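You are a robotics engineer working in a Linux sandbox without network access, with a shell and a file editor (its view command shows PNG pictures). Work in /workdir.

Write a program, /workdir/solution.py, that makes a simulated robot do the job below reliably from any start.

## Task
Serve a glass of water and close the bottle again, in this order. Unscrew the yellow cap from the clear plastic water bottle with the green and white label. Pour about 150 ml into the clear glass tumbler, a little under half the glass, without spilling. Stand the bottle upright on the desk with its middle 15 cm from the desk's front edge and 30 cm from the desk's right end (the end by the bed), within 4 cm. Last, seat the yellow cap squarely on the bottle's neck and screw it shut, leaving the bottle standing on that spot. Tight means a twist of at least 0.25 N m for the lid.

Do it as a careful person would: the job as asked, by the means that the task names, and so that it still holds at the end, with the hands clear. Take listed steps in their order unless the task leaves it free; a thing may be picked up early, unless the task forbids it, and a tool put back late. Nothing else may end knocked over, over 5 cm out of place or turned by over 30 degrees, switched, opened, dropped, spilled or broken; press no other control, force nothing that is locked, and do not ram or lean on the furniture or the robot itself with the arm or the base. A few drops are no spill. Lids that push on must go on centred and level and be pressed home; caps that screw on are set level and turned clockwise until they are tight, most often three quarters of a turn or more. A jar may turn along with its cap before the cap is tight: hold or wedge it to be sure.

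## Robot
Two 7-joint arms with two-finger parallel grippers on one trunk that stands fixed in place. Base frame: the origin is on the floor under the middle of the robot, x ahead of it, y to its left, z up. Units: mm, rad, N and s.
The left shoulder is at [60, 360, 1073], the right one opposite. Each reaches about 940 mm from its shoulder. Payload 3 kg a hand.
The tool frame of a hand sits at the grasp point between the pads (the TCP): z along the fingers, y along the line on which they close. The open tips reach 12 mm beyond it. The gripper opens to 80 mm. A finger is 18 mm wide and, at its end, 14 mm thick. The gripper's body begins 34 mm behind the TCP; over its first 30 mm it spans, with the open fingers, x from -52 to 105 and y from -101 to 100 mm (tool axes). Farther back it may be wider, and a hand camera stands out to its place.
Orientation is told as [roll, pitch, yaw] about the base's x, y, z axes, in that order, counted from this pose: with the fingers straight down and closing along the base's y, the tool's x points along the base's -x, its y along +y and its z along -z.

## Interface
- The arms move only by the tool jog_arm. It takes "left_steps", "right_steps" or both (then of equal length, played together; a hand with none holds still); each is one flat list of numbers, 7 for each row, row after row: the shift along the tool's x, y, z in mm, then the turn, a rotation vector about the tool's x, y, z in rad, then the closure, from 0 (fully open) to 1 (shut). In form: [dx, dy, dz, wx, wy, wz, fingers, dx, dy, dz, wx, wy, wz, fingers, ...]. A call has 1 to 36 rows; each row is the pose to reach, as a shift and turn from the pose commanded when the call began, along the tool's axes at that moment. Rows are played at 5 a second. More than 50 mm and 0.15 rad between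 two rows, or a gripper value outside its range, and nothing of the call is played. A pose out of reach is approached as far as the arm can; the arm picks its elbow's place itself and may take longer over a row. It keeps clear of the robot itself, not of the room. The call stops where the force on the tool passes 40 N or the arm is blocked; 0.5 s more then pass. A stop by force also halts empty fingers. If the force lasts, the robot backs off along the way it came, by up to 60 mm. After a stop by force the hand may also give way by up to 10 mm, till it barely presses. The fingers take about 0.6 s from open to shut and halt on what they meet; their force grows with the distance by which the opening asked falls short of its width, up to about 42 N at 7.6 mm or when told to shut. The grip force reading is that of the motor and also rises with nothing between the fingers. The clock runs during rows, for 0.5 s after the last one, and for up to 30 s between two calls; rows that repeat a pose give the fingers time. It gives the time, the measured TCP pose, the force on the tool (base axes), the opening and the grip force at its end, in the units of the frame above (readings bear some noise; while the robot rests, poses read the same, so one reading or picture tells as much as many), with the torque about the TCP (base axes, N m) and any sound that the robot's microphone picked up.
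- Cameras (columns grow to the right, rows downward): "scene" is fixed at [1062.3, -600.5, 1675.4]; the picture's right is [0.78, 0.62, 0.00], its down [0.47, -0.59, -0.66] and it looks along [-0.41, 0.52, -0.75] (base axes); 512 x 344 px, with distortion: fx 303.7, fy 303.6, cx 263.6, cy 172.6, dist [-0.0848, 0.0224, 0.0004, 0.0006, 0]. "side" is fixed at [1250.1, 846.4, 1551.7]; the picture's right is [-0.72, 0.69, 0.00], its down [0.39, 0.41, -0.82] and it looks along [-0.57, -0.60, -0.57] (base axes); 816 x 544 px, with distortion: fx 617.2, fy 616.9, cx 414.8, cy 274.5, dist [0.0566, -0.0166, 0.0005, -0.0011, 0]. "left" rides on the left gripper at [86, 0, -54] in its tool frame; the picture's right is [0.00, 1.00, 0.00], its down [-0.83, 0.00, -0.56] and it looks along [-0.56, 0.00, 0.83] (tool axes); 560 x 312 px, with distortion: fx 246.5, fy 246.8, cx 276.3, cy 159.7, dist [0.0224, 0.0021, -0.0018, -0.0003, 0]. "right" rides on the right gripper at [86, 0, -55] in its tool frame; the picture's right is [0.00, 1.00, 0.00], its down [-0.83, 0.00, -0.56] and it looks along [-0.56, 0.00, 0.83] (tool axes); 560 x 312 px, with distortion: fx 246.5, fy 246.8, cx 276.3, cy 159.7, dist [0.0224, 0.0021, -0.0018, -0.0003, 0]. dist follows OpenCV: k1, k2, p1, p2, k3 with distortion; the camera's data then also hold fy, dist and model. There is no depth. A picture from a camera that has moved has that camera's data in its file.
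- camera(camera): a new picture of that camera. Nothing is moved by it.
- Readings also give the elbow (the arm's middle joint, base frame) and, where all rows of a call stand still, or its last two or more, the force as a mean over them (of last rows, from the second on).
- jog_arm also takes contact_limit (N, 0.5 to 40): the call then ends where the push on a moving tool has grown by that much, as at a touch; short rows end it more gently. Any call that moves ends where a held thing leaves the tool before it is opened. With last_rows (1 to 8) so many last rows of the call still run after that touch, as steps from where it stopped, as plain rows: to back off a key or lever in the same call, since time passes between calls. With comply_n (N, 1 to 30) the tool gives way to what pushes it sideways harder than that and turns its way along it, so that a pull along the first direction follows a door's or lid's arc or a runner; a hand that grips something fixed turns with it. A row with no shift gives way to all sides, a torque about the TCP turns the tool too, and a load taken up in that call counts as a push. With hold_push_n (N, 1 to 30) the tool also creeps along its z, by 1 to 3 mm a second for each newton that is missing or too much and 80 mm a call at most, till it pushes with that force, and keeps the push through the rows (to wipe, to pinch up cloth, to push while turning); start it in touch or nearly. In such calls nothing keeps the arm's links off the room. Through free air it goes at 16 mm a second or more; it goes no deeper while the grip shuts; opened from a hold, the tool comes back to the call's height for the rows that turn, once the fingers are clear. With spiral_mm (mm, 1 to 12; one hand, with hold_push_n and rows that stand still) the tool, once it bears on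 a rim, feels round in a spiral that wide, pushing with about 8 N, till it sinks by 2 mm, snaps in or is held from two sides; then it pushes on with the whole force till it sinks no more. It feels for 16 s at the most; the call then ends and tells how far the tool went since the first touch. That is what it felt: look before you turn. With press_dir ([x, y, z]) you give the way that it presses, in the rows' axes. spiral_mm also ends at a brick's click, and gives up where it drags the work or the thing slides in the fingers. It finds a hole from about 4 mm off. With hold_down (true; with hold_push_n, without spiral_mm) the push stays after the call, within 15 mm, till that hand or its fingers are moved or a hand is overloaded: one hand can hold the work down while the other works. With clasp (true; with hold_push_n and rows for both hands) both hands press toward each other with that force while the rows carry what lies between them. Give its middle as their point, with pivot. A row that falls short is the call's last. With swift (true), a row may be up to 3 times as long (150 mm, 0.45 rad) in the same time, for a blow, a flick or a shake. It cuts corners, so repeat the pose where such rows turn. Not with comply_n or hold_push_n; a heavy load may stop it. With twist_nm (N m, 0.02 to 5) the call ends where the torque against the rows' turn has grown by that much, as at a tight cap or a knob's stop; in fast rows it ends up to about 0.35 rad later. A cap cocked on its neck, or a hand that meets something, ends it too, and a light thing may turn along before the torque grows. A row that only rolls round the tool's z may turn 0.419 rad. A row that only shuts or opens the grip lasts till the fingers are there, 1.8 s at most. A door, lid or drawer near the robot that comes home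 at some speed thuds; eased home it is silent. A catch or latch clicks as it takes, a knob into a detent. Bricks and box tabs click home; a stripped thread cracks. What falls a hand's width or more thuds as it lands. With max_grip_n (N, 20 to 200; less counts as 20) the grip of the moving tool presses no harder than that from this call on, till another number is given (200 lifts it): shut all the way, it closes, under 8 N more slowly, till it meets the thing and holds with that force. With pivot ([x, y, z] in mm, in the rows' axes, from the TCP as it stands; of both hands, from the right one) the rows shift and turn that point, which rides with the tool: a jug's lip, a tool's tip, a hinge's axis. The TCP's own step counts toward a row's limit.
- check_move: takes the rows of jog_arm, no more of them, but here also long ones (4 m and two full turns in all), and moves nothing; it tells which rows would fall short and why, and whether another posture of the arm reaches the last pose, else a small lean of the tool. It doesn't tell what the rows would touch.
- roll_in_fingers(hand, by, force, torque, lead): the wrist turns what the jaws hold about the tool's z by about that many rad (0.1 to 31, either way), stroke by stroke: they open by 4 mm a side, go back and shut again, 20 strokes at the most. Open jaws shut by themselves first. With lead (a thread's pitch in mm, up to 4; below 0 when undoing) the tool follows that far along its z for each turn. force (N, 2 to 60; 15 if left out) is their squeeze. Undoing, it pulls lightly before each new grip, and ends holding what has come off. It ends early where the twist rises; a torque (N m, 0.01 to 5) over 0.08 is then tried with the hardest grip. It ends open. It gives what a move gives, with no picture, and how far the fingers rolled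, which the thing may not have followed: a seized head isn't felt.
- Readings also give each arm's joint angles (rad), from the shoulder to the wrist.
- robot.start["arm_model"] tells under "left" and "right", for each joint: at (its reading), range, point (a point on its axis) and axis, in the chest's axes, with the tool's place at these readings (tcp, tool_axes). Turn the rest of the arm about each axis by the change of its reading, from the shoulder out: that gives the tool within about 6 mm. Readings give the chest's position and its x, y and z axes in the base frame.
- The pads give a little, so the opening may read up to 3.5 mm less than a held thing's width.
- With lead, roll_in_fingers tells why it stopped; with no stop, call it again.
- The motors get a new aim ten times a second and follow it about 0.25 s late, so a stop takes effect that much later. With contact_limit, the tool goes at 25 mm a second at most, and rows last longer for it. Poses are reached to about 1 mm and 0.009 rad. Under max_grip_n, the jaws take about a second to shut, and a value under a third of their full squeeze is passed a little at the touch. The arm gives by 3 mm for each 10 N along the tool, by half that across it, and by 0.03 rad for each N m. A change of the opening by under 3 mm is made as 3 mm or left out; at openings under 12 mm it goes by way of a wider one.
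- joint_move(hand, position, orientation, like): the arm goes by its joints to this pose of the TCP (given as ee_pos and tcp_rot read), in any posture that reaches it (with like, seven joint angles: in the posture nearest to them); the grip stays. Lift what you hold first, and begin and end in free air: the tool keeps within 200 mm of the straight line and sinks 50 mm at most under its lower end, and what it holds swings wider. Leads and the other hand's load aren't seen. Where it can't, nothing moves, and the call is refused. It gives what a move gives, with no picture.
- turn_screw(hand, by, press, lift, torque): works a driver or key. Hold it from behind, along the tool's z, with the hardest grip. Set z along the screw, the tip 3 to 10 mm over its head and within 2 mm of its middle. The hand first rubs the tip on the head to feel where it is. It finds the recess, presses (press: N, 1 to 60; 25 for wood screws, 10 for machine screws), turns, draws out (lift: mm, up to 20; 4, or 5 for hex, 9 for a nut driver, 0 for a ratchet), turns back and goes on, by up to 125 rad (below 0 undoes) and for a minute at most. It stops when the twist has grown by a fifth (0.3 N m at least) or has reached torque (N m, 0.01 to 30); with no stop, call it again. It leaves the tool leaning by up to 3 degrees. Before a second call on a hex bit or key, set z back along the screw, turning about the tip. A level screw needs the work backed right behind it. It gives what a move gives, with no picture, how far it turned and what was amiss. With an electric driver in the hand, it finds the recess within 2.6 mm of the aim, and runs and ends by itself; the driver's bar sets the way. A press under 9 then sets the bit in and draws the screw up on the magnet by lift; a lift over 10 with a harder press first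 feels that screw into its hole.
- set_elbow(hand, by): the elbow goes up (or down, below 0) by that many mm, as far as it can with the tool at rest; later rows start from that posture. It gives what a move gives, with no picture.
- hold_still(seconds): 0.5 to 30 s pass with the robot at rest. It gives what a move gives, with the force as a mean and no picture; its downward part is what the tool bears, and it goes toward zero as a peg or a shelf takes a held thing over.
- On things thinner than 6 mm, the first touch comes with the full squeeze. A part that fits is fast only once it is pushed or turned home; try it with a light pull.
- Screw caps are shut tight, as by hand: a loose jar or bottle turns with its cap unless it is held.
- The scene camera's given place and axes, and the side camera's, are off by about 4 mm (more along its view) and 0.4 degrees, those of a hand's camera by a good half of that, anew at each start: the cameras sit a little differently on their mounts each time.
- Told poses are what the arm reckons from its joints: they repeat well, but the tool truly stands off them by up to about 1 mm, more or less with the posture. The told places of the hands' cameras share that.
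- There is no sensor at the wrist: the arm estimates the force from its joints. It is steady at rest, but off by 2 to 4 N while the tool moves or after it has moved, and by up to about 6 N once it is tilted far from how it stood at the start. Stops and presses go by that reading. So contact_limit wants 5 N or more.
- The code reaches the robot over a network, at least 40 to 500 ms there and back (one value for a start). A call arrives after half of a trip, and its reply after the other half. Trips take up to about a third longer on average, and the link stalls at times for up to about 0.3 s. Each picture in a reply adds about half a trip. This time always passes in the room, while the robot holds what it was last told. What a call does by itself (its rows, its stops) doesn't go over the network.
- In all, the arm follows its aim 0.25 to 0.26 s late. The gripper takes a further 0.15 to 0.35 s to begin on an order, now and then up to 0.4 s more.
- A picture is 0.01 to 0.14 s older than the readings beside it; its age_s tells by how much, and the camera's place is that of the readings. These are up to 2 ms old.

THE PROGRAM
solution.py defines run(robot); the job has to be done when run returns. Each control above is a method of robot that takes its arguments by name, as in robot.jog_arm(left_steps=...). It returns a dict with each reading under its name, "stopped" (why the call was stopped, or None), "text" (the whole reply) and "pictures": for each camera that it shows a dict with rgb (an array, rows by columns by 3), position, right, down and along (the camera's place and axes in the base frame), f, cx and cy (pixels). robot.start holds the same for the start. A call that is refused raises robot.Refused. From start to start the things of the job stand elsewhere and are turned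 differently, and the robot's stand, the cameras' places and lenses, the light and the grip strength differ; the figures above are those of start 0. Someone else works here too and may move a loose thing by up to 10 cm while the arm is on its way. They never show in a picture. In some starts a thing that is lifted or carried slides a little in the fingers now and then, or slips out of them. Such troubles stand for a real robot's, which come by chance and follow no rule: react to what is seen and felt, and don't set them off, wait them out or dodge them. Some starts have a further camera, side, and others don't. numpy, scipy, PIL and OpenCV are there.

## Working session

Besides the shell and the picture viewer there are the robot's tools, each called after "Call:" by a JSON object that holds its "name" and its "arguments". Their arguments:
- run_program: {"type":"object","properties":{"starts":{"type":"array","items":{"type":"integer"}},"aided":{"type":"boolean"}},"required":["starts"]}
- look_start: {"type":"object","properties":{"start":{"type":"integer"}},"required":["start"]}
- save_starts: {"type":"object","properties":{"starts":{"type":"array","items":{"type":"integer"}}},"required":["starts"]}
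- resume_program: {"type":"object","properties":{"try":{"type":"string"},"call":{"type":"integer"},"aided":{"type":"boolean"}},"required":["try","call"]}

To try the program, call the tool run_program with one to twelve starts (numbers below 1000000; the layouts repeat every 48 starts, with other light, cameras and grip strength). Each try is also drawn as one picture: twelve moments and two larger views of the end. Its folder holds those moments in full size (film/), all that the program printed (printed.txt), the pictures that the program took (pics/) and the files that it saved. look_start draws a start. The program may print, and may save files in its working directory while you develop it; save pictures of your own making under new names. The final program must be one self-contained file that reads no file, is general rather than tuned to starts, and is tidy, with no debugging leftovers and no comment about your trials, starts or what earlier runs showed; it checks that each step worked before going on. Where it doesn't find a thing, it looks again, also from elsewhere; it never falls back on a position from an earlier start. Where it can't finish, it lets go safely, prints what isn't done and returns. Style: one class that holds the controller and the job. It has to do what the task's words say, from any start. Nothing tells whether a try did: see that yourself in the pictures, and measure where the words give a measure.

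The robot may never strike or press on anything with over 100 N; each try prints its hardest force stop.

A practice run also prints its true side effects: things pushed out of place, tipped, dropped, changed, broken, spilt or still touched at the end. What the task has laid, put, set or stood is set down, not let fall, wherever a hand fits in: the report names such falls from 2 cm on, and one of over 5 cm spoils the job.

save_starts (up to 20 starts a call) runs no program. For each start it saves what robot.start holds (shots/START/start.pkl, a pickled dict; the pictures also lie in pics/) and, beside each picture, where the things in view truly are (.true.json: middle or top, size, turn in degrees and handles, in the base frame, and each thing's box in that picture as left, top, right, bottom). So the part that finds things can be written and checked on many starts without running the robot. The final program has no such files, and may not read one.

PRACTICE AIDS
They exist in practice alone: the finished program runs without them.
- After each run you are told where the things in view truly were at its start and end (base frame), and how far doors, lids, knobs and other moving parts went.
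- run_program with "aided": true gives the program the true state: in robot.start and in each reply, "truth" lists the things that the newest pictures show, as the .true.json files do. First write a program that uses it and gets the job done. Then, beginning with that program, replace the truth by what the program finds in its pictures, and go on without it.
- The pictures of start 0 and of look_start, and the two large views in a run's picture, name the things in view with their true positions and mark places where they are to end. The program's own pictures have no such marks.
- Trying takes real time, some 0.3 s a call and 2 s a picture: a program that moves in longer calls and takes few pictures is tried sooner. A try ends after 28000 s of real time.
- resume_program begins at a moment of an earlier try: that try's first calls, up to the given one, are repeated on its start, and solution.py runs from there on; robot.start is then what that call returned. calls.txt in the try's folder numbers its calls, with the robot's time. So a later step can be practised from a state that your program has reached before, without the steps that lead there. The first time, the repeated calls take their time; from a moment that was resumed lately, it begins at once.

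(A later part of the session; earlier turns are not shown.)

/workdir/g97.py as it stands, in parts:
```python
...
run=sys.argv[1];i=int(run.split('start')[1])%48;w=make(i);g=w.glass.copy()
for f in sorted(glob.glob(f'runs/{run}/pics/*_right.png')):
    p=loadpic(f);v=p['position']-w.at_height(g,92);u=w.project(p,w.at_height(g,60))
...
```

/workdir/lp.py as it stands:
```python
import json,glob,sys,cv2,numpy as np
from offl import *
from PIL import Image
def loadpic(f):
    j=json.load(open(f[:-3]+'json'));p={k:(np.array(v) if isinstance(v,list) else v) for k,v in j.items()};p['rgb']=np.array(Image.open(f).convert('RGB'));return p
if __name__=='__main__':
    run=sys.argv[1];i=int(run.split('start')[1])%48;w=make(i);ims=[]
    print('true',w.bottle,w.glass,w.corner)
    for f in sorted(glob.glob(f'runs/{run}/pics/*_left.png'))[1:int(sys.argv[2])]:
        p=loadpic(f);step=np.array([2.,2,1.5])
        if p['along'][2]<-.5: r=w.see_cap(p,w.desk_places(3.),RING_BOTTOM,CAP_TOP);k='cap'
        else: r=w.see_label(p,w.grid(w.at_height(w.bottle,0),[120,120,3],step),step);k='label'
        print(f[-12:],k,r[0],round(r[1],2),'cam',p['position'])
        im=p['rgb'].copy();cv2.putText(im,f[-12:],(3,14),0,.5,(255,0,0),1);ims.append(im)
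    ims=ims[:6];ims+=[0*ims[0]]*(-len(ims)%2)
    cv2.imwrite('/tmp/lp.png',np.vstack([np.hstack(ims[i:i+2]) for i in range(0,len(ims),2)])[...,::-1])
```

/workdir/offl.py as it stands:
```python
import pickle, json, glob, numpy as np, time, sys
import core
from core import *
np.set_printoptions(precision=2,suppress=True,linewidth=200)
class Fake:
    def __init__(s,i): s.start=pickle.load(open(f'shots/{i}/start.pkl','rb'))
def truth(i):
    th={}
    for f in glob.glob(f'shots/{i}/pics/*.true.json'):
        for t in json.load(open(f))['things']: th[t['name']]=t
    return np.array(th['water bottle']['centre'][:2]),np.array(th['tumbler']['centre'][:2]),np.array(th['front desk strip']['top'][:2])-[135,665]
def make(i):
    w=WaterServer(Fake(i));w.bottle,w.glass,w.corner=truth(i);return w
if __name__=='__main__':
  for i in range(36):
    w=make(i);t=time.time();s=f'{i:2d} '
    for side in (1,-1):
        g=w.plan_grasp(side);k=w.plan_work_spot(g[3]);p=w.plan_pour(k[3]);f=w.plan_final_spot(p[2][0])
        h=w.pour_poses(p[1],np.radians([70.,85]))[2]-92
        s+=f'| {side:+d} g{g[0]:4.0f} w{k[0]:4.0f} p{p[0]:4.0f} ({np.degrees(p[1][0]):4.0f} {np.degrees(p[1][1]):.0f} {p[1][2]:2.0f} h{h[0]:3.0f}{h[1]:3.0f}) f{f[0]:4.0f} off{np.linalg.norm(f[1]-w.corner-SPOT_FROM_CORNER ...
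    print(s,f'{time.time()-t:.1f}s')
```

```bash
cd /workdir && sed -n 20,70p runs/030_start168/calls.txt | tr '\n' ';'; echo; ls runs/030_start168/film; cat > ev2.py <<'EOF'
from lp import *
run=sys.argv[1];ims=[]
for f in sorted(glob.glob(f'runs/{run}/pics/*_left.png')+glob.glob(f'runs/{run}/pics/*_right.png'))[eval(sys.argv[2])]:
    p=loadpic(f);print(f[-13:],np.round(p['position'],1),np.round(p['along'],2))
    im=cv2.resize(p['rgb'],None,fx=.7,fy=.7,interpolation=cv2.INTER_AREA);im=(255*(im/255.)**.75).astype(np.uint8)
    cv2.putText(im,f.split('/')[-1][:-4],(3,14),0,.5,(255,0,0),1);ims.append(im)
ims+=[0*ims[0]]*(-len(ims)%3)
cv2.imwrite('/tmp/lp.png',np.vstack([np.hstack(ims[i:i+3]) for i in range(0,len(ims),3)])[...,::-1])
EOF
python3 ev2.py 030_start168 "slice(8,23)"
```

```text
20 34.3 s camera;21 35.5 s jog_arm;22 38.1 s jog_arm;23 38.2 s camera;24 40.4 s jog_arm;25 40.5 s camera;26 42.6 s jog_arm;27 43.7 s jog_arm;28 44.9 s jog_arm;29 46.1 s jog_arm;30 48.1 s jog_arm;31 49.1 s jog_arm;32 49.2 s camera;33 50.9 s jog_arm;34 51.0 s camera;35 52.2 s jog_arm;36 54.6 s jog_arm;37 54.7 s camera;38 56.4 s jog_arm;39 56.5 s camera;40 57.7 s jog_arm;41 58.9 s jog_arm;42 60.6 s jog_arm;43 62.3 s jog_arm;44 64.0 s jog_arm;45 65.7 s jog_arm;46 67.4 s jog_arm;47 69.1 s jog_arm;48 70.8 s jog_arm;49 70.9 s camera;50 72.2 s jog_arm;51 73.3 s jog_arm;52 75.2 s jog_arm;53 77.2 s jog_arm;54 78.3 s jog_arm;55 78.5 s camera;56 78.9 s camera;57 82.1 s jog_arm;58 82.9 s jog_arm;59 87.5 s jog_arm;60 91.3 s joint_move;61 93.3 s jog_arm;62 93.4 s camera;63 96.0 s jog_arm;64 96.1 s camera;65 98.0 s jog_arm;66 98.1 s camera;67 100.1 s jog_arm;68 100.2 s camera;69 103.0 s jog_arm;70 103.1 s camera;
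00_0s.png
01_15s.png
02_29s.png
03_40s.png
04_52s.png
05_64s.png
06_75s.png
07_88s.png
08_100s.png
09_116s.png
10_132s.png
11_146s.png
/020_left.png [714.9 316.8 844.9] [ 0.64 -0.63  0.44]
/022_left.png [759.3 274.4 834.7] [ 0.64 -0.63  0.44]
/024_left.png [788.  246.4 835.4] [ 0.64 -0.63  0.44]
/028_left.png [798.8 236.4 835.2] [ 0.64 -0.63  0.44]
031_right.png [ 674.7  -83.9 1065.6] [ 0.64 -0.   -0.77]
/039_left.png [759.6 273.5 836. ] [ 0.64 -0.63  0.44]
/041_left.png [788.3 247.5 833.6] [ 0.64 -0.63  0.44]
/045_left.png [799.5 236.9 836.2] [ 0.65 -0.62  0.44]
047_right.png [ 675.2  -83.  1066.6] [ 0.64 -0.01 -0.77]
/060_left.png [683.2  68.2 859. ] [ 0.51 -0.74  0.44]
/067_left.png [652.8 114.2 834.9] [ 0.51 -0.74  0.44]
/068_left.png [652.8 114.1 835. ] [ 0.51 -0.74  0.44]
077_right.png [ 565.2 -119.9 1215.1] [ 0.56 -0.   -0.83]
079_right.png [ 755.8 -165.3 1184.7] [ 0.09 -0.55 -0.83]
/081_left.png [ 564.8  271.  1244.7] [ 0.56  0.   -0.83]
```

View /tmp/lp.png

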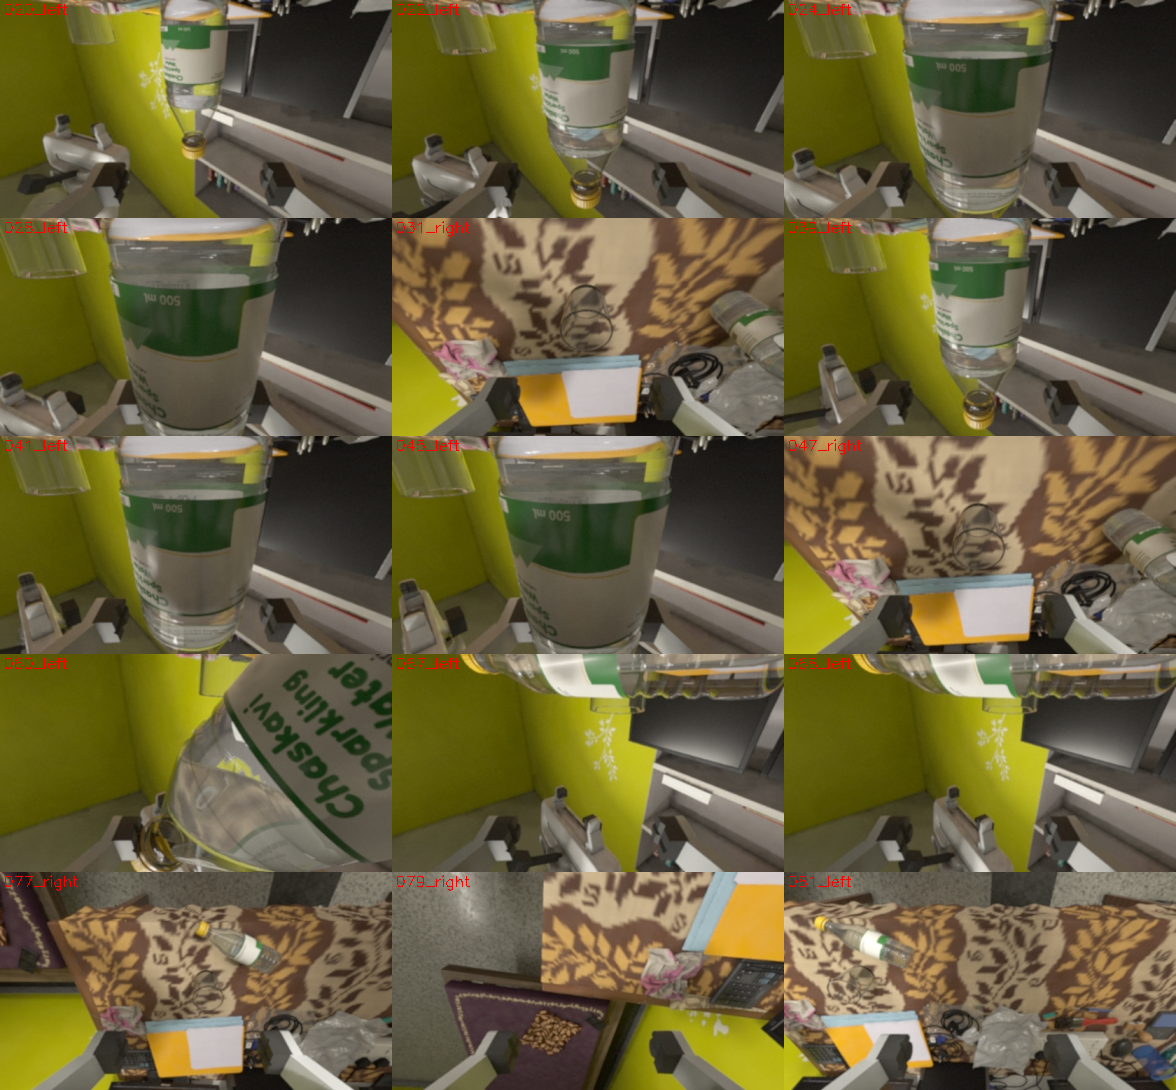

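View /workdir/runs/030_start168/film.png

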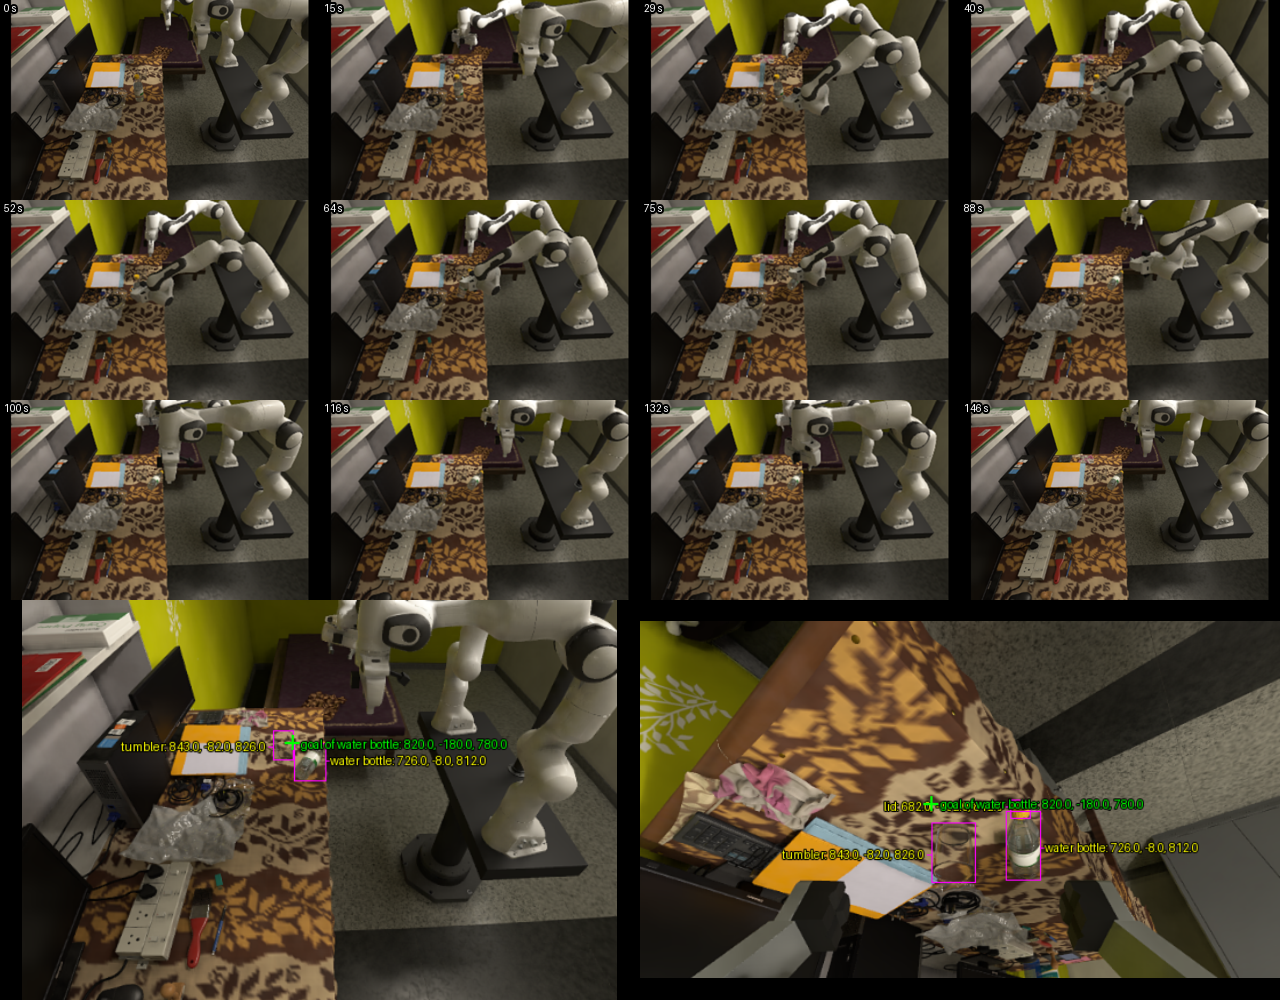

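```bash
cd /workdir && cmp solution.py final_v3.py && echo same && ls && ls runs | tail -30 && wc -l src/*.py
```

```text
same
_dev.py
_e1.py
_e2.py
_e3.py
_e4.py
_e5.py
_e6.py
_e7.py
_e8.py
_kin.py
af.py
af2.py
build.py
core.py
dev1.py
dev1_old.py
dev_res.py
ed.py
ev.py
ev2.py
final_v1.py
final_v2.py
final_v3.py
g97.py
gs.py
kin.py
kin0.py
ky.py
ky2.py
ky3.py
ky4.py
ky5.py
ky6.py
l8.py
la.py
lb.py
lb2.py
lb3.py
lb4.py
levels.pkl
lg.sh
lp.py
lt.py
lv.py
m1.py
mk.sh
mock.py
mont.py
ms.sh
offl.py
p1.py
p10.py
p2.py
p3.py
p4.py
p5.py
p6.py
p7.py
p8.py
p9.py
pics
pk.py
q1.py
q2.py
q3.py
q4.py
runs
see0.py
shots
solution.py
src
src_bak_0600
src_bak_v1
src_bak_v2
src_old
start0
t1.py
t10.py
t11.py
t12.py
t13.py
t2.py
t3.py
t4.py
t5.py
t6.py
t7.py
t8.py
t9.py
tab.py
v92.py
view
wl.py
wl2.py
x1.py
x2.py
x3.py
x4.py
026_start96
026_start97
026_start98
026_start99
027_start97
028_start97
029_start145
029_start148
029_start149
029_start150
029_start151
029_start153
029_start155
029_start156
029_start157
029_start158
029_start160
029_start161
030_start162
030_start164
030_start166
030_start168
030_start169
030_start171
030_start173
030_start176
030_start180
030_start182
030_start190
030_start191
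  109 src/a_head.py
  187 src/b_geom.py
  114 src/c_ctrl.py
  324 src/d_plan.py
  226 src/e_see.py
  626 src/f_job.py
 1586 total
```

```bash
cd /workdir && cat src/f_job.py
```

```text
    # ---------------------------------------------------------------- finding things

    def go_right(self, position, yaws, lean=0.0):
        """Brings the right hand to a place, with the first of these yaws that leaves it room. Tells if it could."""
        room, ways, _ = self.right_ways([(position, yaw, lean) for yaw in yaws])
        best = np.argmax(np.minimum(room, 10) - 0.1 * np.arange(len(yaws)))
        if room[best] > 0:
            self.travel(RIGHT, *ways[best], speed=240, turn_speed=0.7)
        return room[best] > 0

    def park_right(self):
        if not self.go_right(self.shoulder[RIGHT] + RIGHT_REST, [0.9, 0.0, 1.8], 0.25):
            raise RuntimeError("the right hand finds no free way")

    def raise_left(self):
        self.swing(LEFT, (self.shoulder[LEFT] + LEFT_REST, self.from_above(0)), self.start_joints)

    def go_to_view(self, place, height, elevation, distance, **wishes):
        """Brings the right camera to where it sees a point. Tells if it could."""
        way = self.plan_view(self.at_height(place, height), elevation, distance, **wishes)
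        if way is not None:
            self.travel(RIGHT, *way, speed=240, turn_speed=0.7)
        return way is not None

    def look_down(self, hand, view):
        self.travel(hand, (np.array(view[:3], float), self.from_above(view[3])), speed=240, turn_speed=0.7)
        return self.picture(hand)

    def desk_places(self, step):
        return self.grid(self.corner + self.reflect([155, 620]), [145, 610], step)

    def find_corner(self):
        for view in CORNER_VIEWS:
            corner, clearness = self.see_corner(self.look_down(RIGHT, view))
            if clearness > 0.7:
                self.corner = corner - EDGE_SHADE
                return
        raise RuntimeError("the desk's corner is not to be seen")

    def find_bottle(self, pictures):
        """Adds pictures from the left hand to these till one of them shows the bottle's cap."""
        for view in DESK_VIEWS[LEFT]:
            pictures.append(self.look_down(LEFT, view))
            place, clearness = max((self.see_cap(picture, self.desk_places(3.0), RING_BOTTOM, CAP_TOP)
                                    for picture in pictures), key=lambda result: result[1])
            if clearness > 0.55:
                self.bottle = place
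                self.travel(LEFT, (self.shoulder[LEFT] + LEFT_REST, self.from_above(0)), speed=240)
                return
        raise RuntimeError("the bottle is not to be seen")

    def glass_places(self):
        places = self.desk_places(2.0)
        return places[np.linalg.norm(places - self.bottle, axis=1) > 60]

    def find_glass(self):
        """Looks at the glass's likeliest place from several sides, till two looks agree. Tells if they did."""
        finds, cameras = [], []
        for elevation, distance in ((0.95, 290), (0.95, 290), (1.1, 290), (0.85, 260), (1.1, 360), (0.95, 290)):
            if not any(self.go_to_view(self.glass, 50, elevation, distance, unlike=seen) for seen in (cameras, [])):
                continue
            picture = self.picture(RIGHT)
            cameras.append(picture["position"])
            place, clearness = self.see_glass([picture], self.grid(self.glass, 10, 2.0))
            rival, rival_clearness = self.see_glass([picture], self.glass_places())
            if rival_clearness > max(clearness + 0.15, 0.55):
                finds, place, clearness = [], rival, rival_clearness
            if clearness > 0.42:
                finds.append((place, clearness))
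                self.glass = np.average([find[0] for find in finds], 0, [find[1] ** 2 for find in finds])
            if len(finds) > 1 and sum(find[1] for find in finds) > 1.15:
                return True
        return False

    def seek_glass(self, pictures):
        """Goes by these pictures to look for the glass with the hand that is nearer to it. Tells if it was found."""
        if pictures:
            self.glass = self.see_glass(pictures, self.glass_places())[0]
        if self.glass[1] < FAR_LEFT:
            return self.find_glass()
        self.park_right()
        self.swap_parts()
        try:
            return self.find_glass()
        finally:
            self.attempt(self.park_right)
            self.swap_parts()
            self.raise_left()

    def survey(self):
        """Finds the desk's corner and the bottle while that is shut, and the glass while that is empty."""
        pictures, further_views = [], list(DESK_VIEWS[RIGHT][1:])
        if self.heading is not None:
            self.raise_left()
        if self.cap is None:
            pictures.append(self.look_down(RIGHT, DESK_VIEWS[RIGHT][0]))
            self.find_corner()
            self.find_bottle(pictures)
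        while not (self.poured or self.seek_glass(pictures)):
            if not further_views:
                raise RuntimeError("the glass is not to be seen")
            *position, yaw = further_views.pop(0)
            self.go_right(np.array(position, float), [yaw])
            pictures = [self.picture(RIGHT)]

    def stand_by(self, postures):
        """Takes the right hand out of the way of the left arm in these postures, to where it sees the glass."""
        if not self.go_to_view(self.glass, 50, 0.95, 290, left_postures=postures):
            self.park_right()

    def watch_water(self, postures):
        """Takes the right hand to where it sees the glass from the side while the left arm takes these postures."""
        for elevation in (0.45, 0.65):
            if self.go_to_view(self.glass, 50, elevation, 240, left_postures=postures):
                return
        raise RuntimeError("there is no place from which to watch the water")

    def glass_stays(self, postures):
        """Stands by and tells if the empty glass is where it was. If it does not show there, it is sought anew."""
        known = self.glass
        self.stand_by(postures)
        if self.poured:
            return True
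        picture = self.picture(RIGHT)
        rim = self.at_height(known + GLASS_RIM * self.way(np.arange(12) * np.pi / 6), GLASS_HEIGHT)
        in_sight = np.mean(self.gap_to_rays(rim, picture["position"], self.left_side_balls()) > 20)
        here, nearby = (self.see_glass([picture], self.grid(known, reach, 2.0))[1] for reach in (6, 110))
        if nearby > max(here + 0.15, 0.55) or (in_sight > 0.55 and here < self.glass_clearness * in_sight):
            self.glass_clearness = min(self.glass_clearness, 0.5 * here)  # if it is found again, it is just faint
            if not self.find_glass():
                raise RuntimeError("the glass is no longer to be seen")
            self.stand_by(postures)
        return np.linalg.norm(self.glass - known) < 9

    def sight_bottle(self, reach):
        """Sees from the open left hand where the bottle stands. Tells if it did."""
        picture, step = self.picture(LEFT), np.array([2.0, 2.0, 1.5])
        foot = self.at_height(self.bottle, 0)
        near, far = (self.see_label(picture, self.grid(foot, [span, span, 6], step), step, True) for span in (4, reach))
        foot, clearness = far if far[1] > near[1] + 0.08 else near
        if clearness > 0.45:
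            self.bottle = foot[:2]
        return clearness > 0.45

    def sight_held_bottle(self, guess, reach, step):
        """Where the label shows the foot (ahead, left, up) from where the left hand should hold it, and how well."""
        picture = self.picture(LEFT)
        foot, axes = self.held_bottle(*self.pose(LEFT))
        picture.update({name: picture[name] @ axes for name in ("right", "down", "along")},
                       position=(picture["position"] - foot) @ axes + (DESK_Z - self.slide) * UP)
        foot, clearness = self.see_label(picture, self.grid(guess + DESK_Z * UP, reach, step), step, False)
        return foot - DESK_Z * UP, clearness

    def sight_cap(self, reach):
        """Looks for the cap on the desk round its last place. Returns the picture if it shows there, else None."""
        picture = self.picture(RIGHT)
        places = self.desk_places(3.0)
        places = np.vstack([self.cap, places[np.linalg.norm(places - self.cap, axis=1) < reach]])
        place, clearness = self.see_cap(picture, places, 0, CAP_HEIGHT)
        if clearness < (0.32 if reach < 50 else 0.45):
            return None
        self.cap = place
        return picture

    def find_cap(self, offsets):
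        """Seeks the cap so far to the left of its last place. Returns which side of it is up, or None."""
        last, cameras = self.cap, []
        for offset in offsets:
            target = np.clip(last + [0, offset], self.corner + 60, self.corner + [FREE_DEPTH - 60, 900])
            if self.go_to_view(target, 0, 1.1, 330, unlike=cameras):
                cameras.append(self.pose(RIGHT)[0] + self.pose(RIGHT)[1] @ CAMERA_PLACE)
                picture = self.sight_cap(600) and self.go_to_view(self.cap, 0, 1.0, 200) and self.sight_cap(20)
                if picture:
                    return "open" if self.see_hollow(picture, self.cap) else "top"
        self.cap = last
        return None

    def sight_shut_cap(self):
        """The place of the cap on the bottle, how well it shows, and its gap to the ring."""
        picture = self.picture(RIGHT)
        place, clearness = self.see_cap(picture, self.grid(self.bottle, 15, 3.0), RING_BOTTOM, CAP_TOP)
        return place, clearness, self.see_gap(picture, place if clearness > 0.3 else self.bottle)

    def centre_over_cap(self):
        """Looks at the cap on the bottle with the hand turned several ways, which tells how its camera is off."""
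        position = self.at_height(self.bottle, (RING_BOTTOM + CAP_TOP) / 2 + LOOK_HEIGHT)
        main_yaw = self.cap_yaws()[0]
        side = 1 if self.right_attitude()[0] > main_yaw else -1
        rows, places = [], []
        for turn in (1.5, 0, -1.5, -0.8, 0.8):
            if self.go_right(position, [main_yaw + side * turn]):
                place, clearness, _ = self.sight_shut_cap()
                if clearness > 0.38:
                    rows.append(np.hstack([np.eye(2), self.pose(RIGHT)[1][:2, :2]]))
                    places.append(place)
            if len(rows) > 1 and np.linalg.cond(np.vstack(rows)) < 3.5:
                fit = np.linalg.lstsq(np.vstack(rows), np.concatenate(places), rcond=None)[0]
                self.mount_error[RIGHT, self.mirrored][:2] += fit[2:]
                return fit[:2]
        raise RuntimeError("the cap on the bottle is not to be seen")

    # ---------------------------------------------------------------- handling the bottle

    def take_bottle(self):
        for _ in range(4):
            room, self.heading, first, last = self.plan_grasp(self.choose_side())
            if room < -4:
                raise RuntimeError("the left hand has no room to take the bottle")
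            high, behind, _ = self.approach_poses(self.bottle, self.heading)
            postures = np.array([(self.joints(LEFT) + first) / 2, first, (first + last) / 2, last])
            if not self.glass_stays(postures):
                continue
            self.swing(LEFT, high, first)
            self.travel(LEFT, behind)
            expected = self.bottle
            seen = self.sight_bottle(120)
            if seen and np.linalg.norm(self.bottle - expected) < 16:
                self.close_in(55)
                return
            self.travel(LEFT, high)
            if not seen:
                self.park_right()
                self.raise_left()
                self.find_bottle([])
        raise RuntimeError("the bottle is not where it was seen")

    def close_in(self, distance):
        """Brings the open left hand round the standing bottle from so far behind it, looking as it nears, and grips."""
        for short, reach in ((distance, 50), (min(distance, 14), 14), (0, 0)):
            position, axes = self.upright_pose(self.bottle, self.heading)
            self.travel(LEFT, (position - np.append(short * self.way(self.heading), 0), axes), speed=60)
            if reach and not (self.sight_bottle(reach) or self.sight_bottle(2 * reach)):
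                raise RuntimeError("the bottle does not stand before the left hand")
        self.grip(LEFT, 1.0, BOTTLE_GRIP_N)
        self.holding = self.holds_bottle()
        if not self.holding:
            raise RuntimeError("the left hand missed the bottle")
        self.first_hold = self.sight_held_bottle(np.array([6.0, 0, 0]), [8, 6, 6], np.full(3, 1.5))[0]

    def check_hold(self):
        """Sees how far the bottle has sunk in the fingers. Tells if it is still held well."""
        foot, clearness = self.sight_held_bottle(self.first_hold, [0, 3, 13], np.array([0.01, 1.5, 1.0]))
        if clearness < 0.4 or not self.holds_bottle():
            return False
        self.slide = max(self.first_hold[2] - foot[2], 0.0)
        if not self.tilt:  # the hanging bottle is in the middle of the fingers, whatever the camera says
            self.mount_error[LEFT, self.mirrored][1] += 0.7 * foot[1]
            self.first_hold[1] = 0.3 * foot[1]
        return self.slide < (9 if self.tilt else 4.5)

    def set_down(self):
        """Lowers the upright bottle till it stands."""
        foot, axes = self.held_bottle(*self.pose(LEFT))
        self.bottle, self.heading = self.plan_descent(), self.bearing(axes[:, 0])
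        if np.linalg.norm(self.bottle - foot[:2]) > 1:
            self.move(LEFT, self.upright_pose(self.bottle, self.heading, foot[2] - DESK_Z), speed=45)
        if foot[2] > DESK_Z + LOW_LIFT + 5:
            self.move(LEFT, self.upright_pose(self.bottle, self.heading, LOW_LIFT), speed=45)
        for _ in range(2):
            self.move(LEFT, self.upright_pose(self.bottle, self.heading, -6), speed=15, contact_limit=5)
            if self.held_bottle(*self.pose(LEFT))[0][2] < DESK_Z + 3:
                break

    def release_bottle(self):
        self.grip(LEFT, 0.0)
        self.holding, self.slide = False, 0.0

    def regrip(self):
        """Stands the bottle where it is, lets it settle by itself, and takes it afresh."""
        self.set_down()
        self.release_bottle()
        position, axes = self.upright_pose(self.bottle, self.heading)
        distances = np.array([55.0, 40, 25, 10, 0])
        backs = np.append(self.way(self.heading), 0) * distances[:, None]
        ways = position - np.linspace(0, 1, 5)[:, None] * backs[:, None]
        room = self.rate(LEFT, self.joints(LEFT), ways, np.broadcast_to(axes, ways.shape + (3,)),
                         avoid=self.arm_balls(RIGHT, self.joints(RIGHT)))[0]
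        best = np.argmax(np.minimum(room, 6) + distances / 100)
        self.shift(LEFT, -backs[best], speed=45)
        self.close_in(distances[best])

    def walk(self, positions, axes):
        """Takes the bottle along a path in short steps, feeling after each if the fingers still have it."""
        run = np.append(0, np.cumsum(np.linalg.norm(np.diff(positions, axis=0), axis=1) + 1e-3))
< truncated lines 286-310 >
... planner):
        """Carries the bottle to the place that a planner picks, and picks anew if the glass was moved meanwhile."""
        for _ in range(3):
            room, place, heading, _ = planner()
            if room < -2:
                raise RuntimeError("there is no room to stand the bottle")
            if self.carry(place, heading):
                return
        raise RuntimeError("the glass keeps being moved")

    def change_hands(self):
        """Stands the bottle, and has the other hand take it and the arms swap their parts."""
        self.set_down()
        self.park_right()
        self.clear_left()
        self.raise_left()
        self.swap_parts()
        self.raise_left()
        self.take_bottle()

    def tip(self, tilt, speed, turn_speed):
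        """Tips the bottle towards the glass, or back. Returns why it was stopped, or None."""
        positions, axes, _ = self.pour_poses(self.pour_plan, np.linspace(self.tilt, tilt, 40))
        stopped = self.glide(LEFT, positions, axes, speed, turn_speed)
        self.tilt = np.arccos(min(self.held_bottle(*self.pose(LEFT))[1][2, 2], 1)) if stopped else tilt
        return stopped

    def tip_back(self):
        if self.tilt and all(self.tip(0.0, 120, 0.5) for _ in range(3)):
            raise RuntimeError("the bottle cannot be tipped back")

    # ---------------------------------------------------------------- handling the cap

    def unscrew(self, place):
        """Turns the cap off the neck, which is at this place, and lifts it."""
        self.closure[RIGHT] = 0.35
        if not self.go_right(self.at_height(place, CAP_HOLD_HEIGHT + 20), self.cap_yaws()):
            raise RuntimeError("the right hand finds no way to the cap")
        for _ in range(4):
            if self.move(RIGHT, (self.at_height(place, CAP_HOLD_HEIGHT), self.from_above(self.right_attitude()[0])),
                         speed=25, contact_limit=8) and self.pose(RIGHT)[0][2] > DESK_Z + CAP_HOLD_HEIGHT + 7:
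                self.shift(RIGHT, 10 * UP, speed=25)
                continue
            self.roll(-9.0, 1.5, -THREAD_PITCH)
            if self.holds_cap():
                self.grip(RIGHT, 1.0, CAP_GRIP_N)
            stopped = self.shift(RIGHT, 24 * UP, speed=25, contact_limit=10)
            if self.see_gap(self.picture(RIGHT), place) > SEATED_GAP + 2 and not (stopped and self.holds_cap()):
                self.cap = place
                return
            self.grip(RIGHT, 0.35)
        raise RuntimeError("the cap does not come off")

    def carry_cap(self, goal, yaws, lean=0.0):
        """Carries the cap to a point. Tells if it is still held; if not, notes where it was lost."""
        stopped = self.glide(RIGHT, *self.plan_cap_route(goal, yaws, lean), 170, 0.7)
        if stopped or not self.holds_cap():
            self.cap = self.pose(RIGHT)[0][:2]
        return not stopped and self.holds_cap()

    def put_cap_down(self, place):
        """Lays the held cap on the desk. Tells if it got there in the fingers."""
        own_yaw, lean = self.right_attitude()
        lean = lean if abs(lean) > 0.2 else 0.0
        yaws = own_yaw + np.array([0, -0.8, 0.8, -1.6, 1.6, -2.4, 2.4])
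        arrived = self.carry_cap(self.at_height(place, self.pinch_height(lean) + 11), yaws, lean)
        if arrived:
            self.shift(RIGHT, -11 * UP, speed=12, contact_limit=5)
            self.cap = place
        elif self.holds_cap():
            return False
        arrived = arrived and self.holds_cap()
        self.grip(RIGHT, 0.3)
        self.shift(RIGHT, -(LOOK_HEIGHT - CAP_HEIGHT / 2) * self.pose(RIGHT)[1][:, 2], speed=70)
        return arrived

    def pick_cap(self, leans):
        """Takes the cap from the desk, leaning the hand as little as there is room for. Tells if there was room."""
        self.closure[RIGHT] = 0.3
        plan = self.plan_pick(leans)
        if plan is None:
            return False
        way, yaw, lean = plan
        self.travel(RIGHT, *way, speed=240, turn_speed=0.7)
        if self.sight_cap(14) or lean:
            position, axes = self.at_height(self.cap, self.pinch_height(lean)), self.from_above(yaw, lean)
            self.travel(RIGHT, (position - 17 * axes[:, 2], axes), speed=60)
            self.move(RIGHT, (position, axes), speed=25, contact_limit=8)
            self.grip(RIGHT, 1.0, CAP_GRIP_N)
            if not self.holds_cap():
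                self.grip(RIGHT, 0.3)
            self.shift(RIGHT, -(15 if self.holds_cap() else 35) * axes[:, 2], speed=70)
        return True

    def turn_cap_over(self):
        """Rolls the upturned cap onto its edge with one swing of the hand, and on over it with a second one."""
        way, yaw = self.plan_flip()
        before, after = (self.from_above(yaw, lean) for lean in FLIP_LEANS)
        self.travel(RIGHT, *way, speed=240, turn_speed=0.7)
        self.sight_cap(14)
        low = self.at_height(self.cap, self.pinch_height(FLIP_LEANS[0]))
        for _ in range(2):
            self.move(RIGHT, (low + 4 * UP, before), speed=60)
            self.move(RIGHT, (low, before), speed=25, contact_limit=8)
            self.grip(RIGHT, 1.0, CAP_GRIP_N)
            self.move(RIGHT, (low + 16 * UP, before), (low + 16 * UP, after), speed=60)
            self.move(RIGHT, (low, after), speed=12, contact_limit=5)
            self.grip(RIGHT, 0.5)
            low = low - np.append(9 * self.way(yaw), 0)  # where the cap has come to stand
            self.move(RIGHT, (low + 6 * UP, after), speed=60)
        self.cap = low[:2] + 9 * self.way(yaw)
        self.travel(RIGHT, (low + 40 * UP, after), (self.at_height(self.cap, 56), before), speed=70)

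    def make_room(self):
        """Stands the bottle far to the left of the fallen cap, so that the left arm is out of the way."""
        cap = self.cap
        self.bring_to(lambda: self.plan_free_spot(lambda places: places[:, 1] > cap[1] + 260))
        self.set_down()

    def lay_cap_aside(self, side_up=None):
        """Gets the cap to lie with its top up where the right hand can take it while the bottle is on its spot."""
        for _ in range(10):
            rest = self.plan_cap_rest()
            laid = self.holds_cap() and self.put_cap_down(rest)
            if self.holds_cap():
                continue
            self.closure[RIGHT] = 0.3
            if not (laid and side_up and self.sight_cap(14)):
                crowded = self.bottle[1] < self.cap[1] + 240
                side_up = self.find_cap((0, 0) if crowded else (0, 0, -160, 160, 0, -320, 320))
            if side_up == "top" and np.linalg.norm(self.cap - rest) < 45:
                return
            if side_up == "open" and np.linalg.norm(self.cap - rest) < 20:
                self.turn_cap_over()
            elif not (side_up and self.pick_cap((0.0, -0.5, 0.35, -0.9))):
                if self.bottle[1] > self.cap[1] + 240:
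                    raise RuntimeError("the cap is out of reach" if side_up else "the cap is not to be seen")
                self.make_room()
        raise RuntimeError("the cap cannot be got ready")

    def seat_cap(self):
        """Brings the held cap to the neck and sets it on the thread. Tells if it sits there."""
        height = (RING_BOTTOM + RING_TOP) / 2 + LOOK_HEIGHT
        if not self.carry_cap(self.at_height(self.bottle, height + 4), self.cap_yaws()):
            return False
        place, axes = self.bottle, self.from_above(self.right_attitude()[0])
        for _ in range(2):
            seen, clearness = self.see_ring(self.picture(RIGHT), place)
            place = seen if clearness > 0.2 else place
            self.move(RIGHT, (self.at_height(place, height - 4), axes), speed=30)
        for spiral in (0, 6, 10):
            if not self.holds_cap():
                break
            if spiral:
                self.shift(RIGHT, 0 * UP, hold_push_n=6, spiral_mm=spiral)
            else:
                self.move(RIGHT, (self.at_height(place, CAP_HOLD_HEIGHT), axes), speed=12, contact_limit=5)
            if self.holds_cap() and self.see_gap(self.picture(RIGHT), self.pose(RIGHT)[0][:2]) < SEATED_GAP:
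                return True
        self.cap = self.bottle
        self.move(RIGHT, (np.append(self.pose(RIGHT)[0][:2], DESK_Z + height), axes), speed=25)
        return False

    def tighten(self):
        """Screws the seated cap shut. Tells if it is; if not, it is off the neck again."""
        tight = False
        for _ in range(3):
            tight = "torque asked" in self.roll(12.0, TIGHT_NM, THREAD_PITCH)
            if tight:
                break
        self.grip(RIGHT, 0.3)
        self.shift(RIGHT, 34 * UP, speed=60)
        place, clearness, gap = self.sight_shut_cap()
        if tight and gap < SHUT_GAP:
            return True
        self.cap = self.bottle
        if gap < SEATED_GAP + 2 or clearness > 0.45:
            self.unscrew(place)
        return False

    # ---------------------------------------------------------------- the job

    def open_bottle(self):
        def suits(places):
            return self.cap_in_reach(places, 8) & (np.linalg.norm(places - self.corner - SPOT_FROM_CORNER, axis=1) > 60)

        if self.cap is None:
            if (np.linalg.norm(self.plan_free_spot(suits)[1] - self.bottle) > 1
                    or self.gap_to_glass(self.arm_balls(LEFT, self.joints(LEFT))) < 5):
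                self.bring_to(lambda: self.plan_free_spot(suits))
                self.set_down()
            self.closure[RIGHT] = 0.35
            self.unscrew(self.centre_over_cap())
        self.lay_cap_aside("top")

    def meter(self):
        """Tips the bottle on in small steps, watching the water rise, till enough of it will have flowed.

        For many onsets of the flow it reckons what would have flowed, and goes by the one that fits the pictures.
        """
        first = self.picture(RIGHT)
        walls, before, time = [self.far_wall(first, first)], self.poured, self.state["t"]
        onsets = self.tilt + np.arange(0, 0.75, 0.001)
        flowed, misfit, best = np.zeros(len(onsets)), np.zeros(len(onsets)), 0
        for _ in range(60):
            aim = onsets[best] + min(flowed[best] + 60, POUR_ML + 15 - before) / ML_PER_RAD
            step, opening = np.clip(aim - self.tilt, -0.01, 0.035), self.opening(LEFT)
            stopped = self.play(LEFT, *self.pour_poses(self.pour_plan, self.tilt + step * np.array([0.5, 1]))[:2])
            self.tilt += step
            walls.append(self.far_wall(self.picture(RIGHT), first))
            self.level = self.water_level(walls[-3:], self.level)
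            flowed += (np.maximum(ML_PER_RAD * (self.tilt - 0.4 * step - onsets) - flowed, 0)
                       * (1 - np.exp((time - self.state["t"]) / FLOW_LAG)))
            misfit = 0.7 * misfit + np.minimum(np.abs(before + flowed - self.volume(self.level)), 25)
            best, time = np.argmin(misfit), self.state["t"]
            flow = max(ML_PER_RAD * (self.tilt - onsets[best]) - flowed[best], 0) / FLOW_LAG
            self.poured = before + flowed[best] + (0.4 * flow if flowed[best] else 0)
            if stopped or self.opening(LEFT) < opening - 3.2 or self.poured > POUR_ML - 4:
                break
            if self.tilt > LAST_TILT or (self.tilt > np.pi / 2 and not self.level):
                raise RuntimeError("not enough water shows in the glass")

    def needs_water(self):
        return self.poured < POUR_ML - 15

    def pour(self):
        for _ in range(6):
            if not self.needs_water():
                return
            room, self.pour_plan, postures = self.plan_pour(self.joints(LEFT))
            if room < 3 and not self.mirrored:
                self.change_hands()
                continue
            if room < -2:
                raise RuntimeError("there is no room to tip the bottle over the glass")
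            start = self.held_bottle(*self.pour_poses(self.pour_plan, np.zeros(1))[:2])[0][0, :2]
            if not (self.carry(start, self.pour_plan[0]) and self.glass_stays(postures[0])):
                continue
            self.watch_water(postures[::2])
            if not self.tip(FIRST_TILT, 90, 0.3) and self.check_hold():
                self.meter()
            self.tip_back()
            if not self.check_hold():
                self.regrip()
        raise RuntimeError("the bottle keeps slipping")

    def off_spot(self):
        return np.linalg.norm(self.bottle - self.corner - SPOT_FROM_CORNER)

    def stand_on_spot(self):
        if self.mirrored:
            self.bring_to(lambda: self.plan_free_spot(self.cap_in_reach))
            self.change_hands()
        self.bring_to(lambda: self.plan_final_spot(self.joints(LEFT)))
        self.leeway = max(SPOT_LEEWAY, self.off_spot()) + 5
        self.regrip()

    def close_bottle(self):
        for _ in range(5):
            if self.off_spot() > self.leeway:
                self.stand_on_spot()
            if self.pick_cap((0.0,)) and self.holds_cap() and self.seat_cap() and self.tighten():
                return
            self.lay_cap_aside()
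        raise RuntimeError("the cap does not go on")

    def ground_bottle(self):
        self.tip_back()
        if self.holding and self.steps_done < len(STEPS):
            self.set_down()

    def clear_right(self):
        if self.holds_cap() and self.closure[RIGHT] == 1:
            self.put_cap_down(self.plan_cap_rest())
        if self.glass is not None:
            self.park_right()

    def clear_left(self):
        if self.closure[LEFT] or self.pose(LEFT)[0][2] < DESK_Z + BOTTLE_HEIGHT:
            self.release_bottle()
            self.travel(LEFT, *self.plan_retreat(), speed=90)

    def last_look(self):
        if self.go_to_view(self.bottle, CAP_TOP, 0.9, 200) and self.sight_shut_cap()[1] < 0.4:
            print("The shut bottle no longer shows on its spot.")

    def work(self):
        self.survey()
        self.take_bottle()
        for step in (self.open_bottle, self.pour, self.stand_on_spot, self.close_bottle)[self.steps_done:]:
            step()
            self.steps_done += 1

    def attempt(self, action):
        """Tells if an action went through, and prints why not."""
        try:
            action()
        except (RuntimeError, ValueError, IndexError, self.robot.Refused) as trouble:
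            print(f"Trouble: {trouble}.")
            return False
        return True

    def serve(self):
        """Works and lets go. After a trouble it begins afresh with the step that it had come to."""
        for _ in range(3):
            done = self.attempt(self.work)
            standing, right_clear = self.attempt(self.ground_bottle), self.attempt(self.clear_right)
            if not (standing and self.attempt(self.clear_left) and right_clear) or done:
                break
        if done:
            self.attempt(self.last_look)
        else:
            print(f"Not done: {', '.join(STEPS[self.steps_done:])}.")


def run(robot):
    WaterServer(robot).serve()
```

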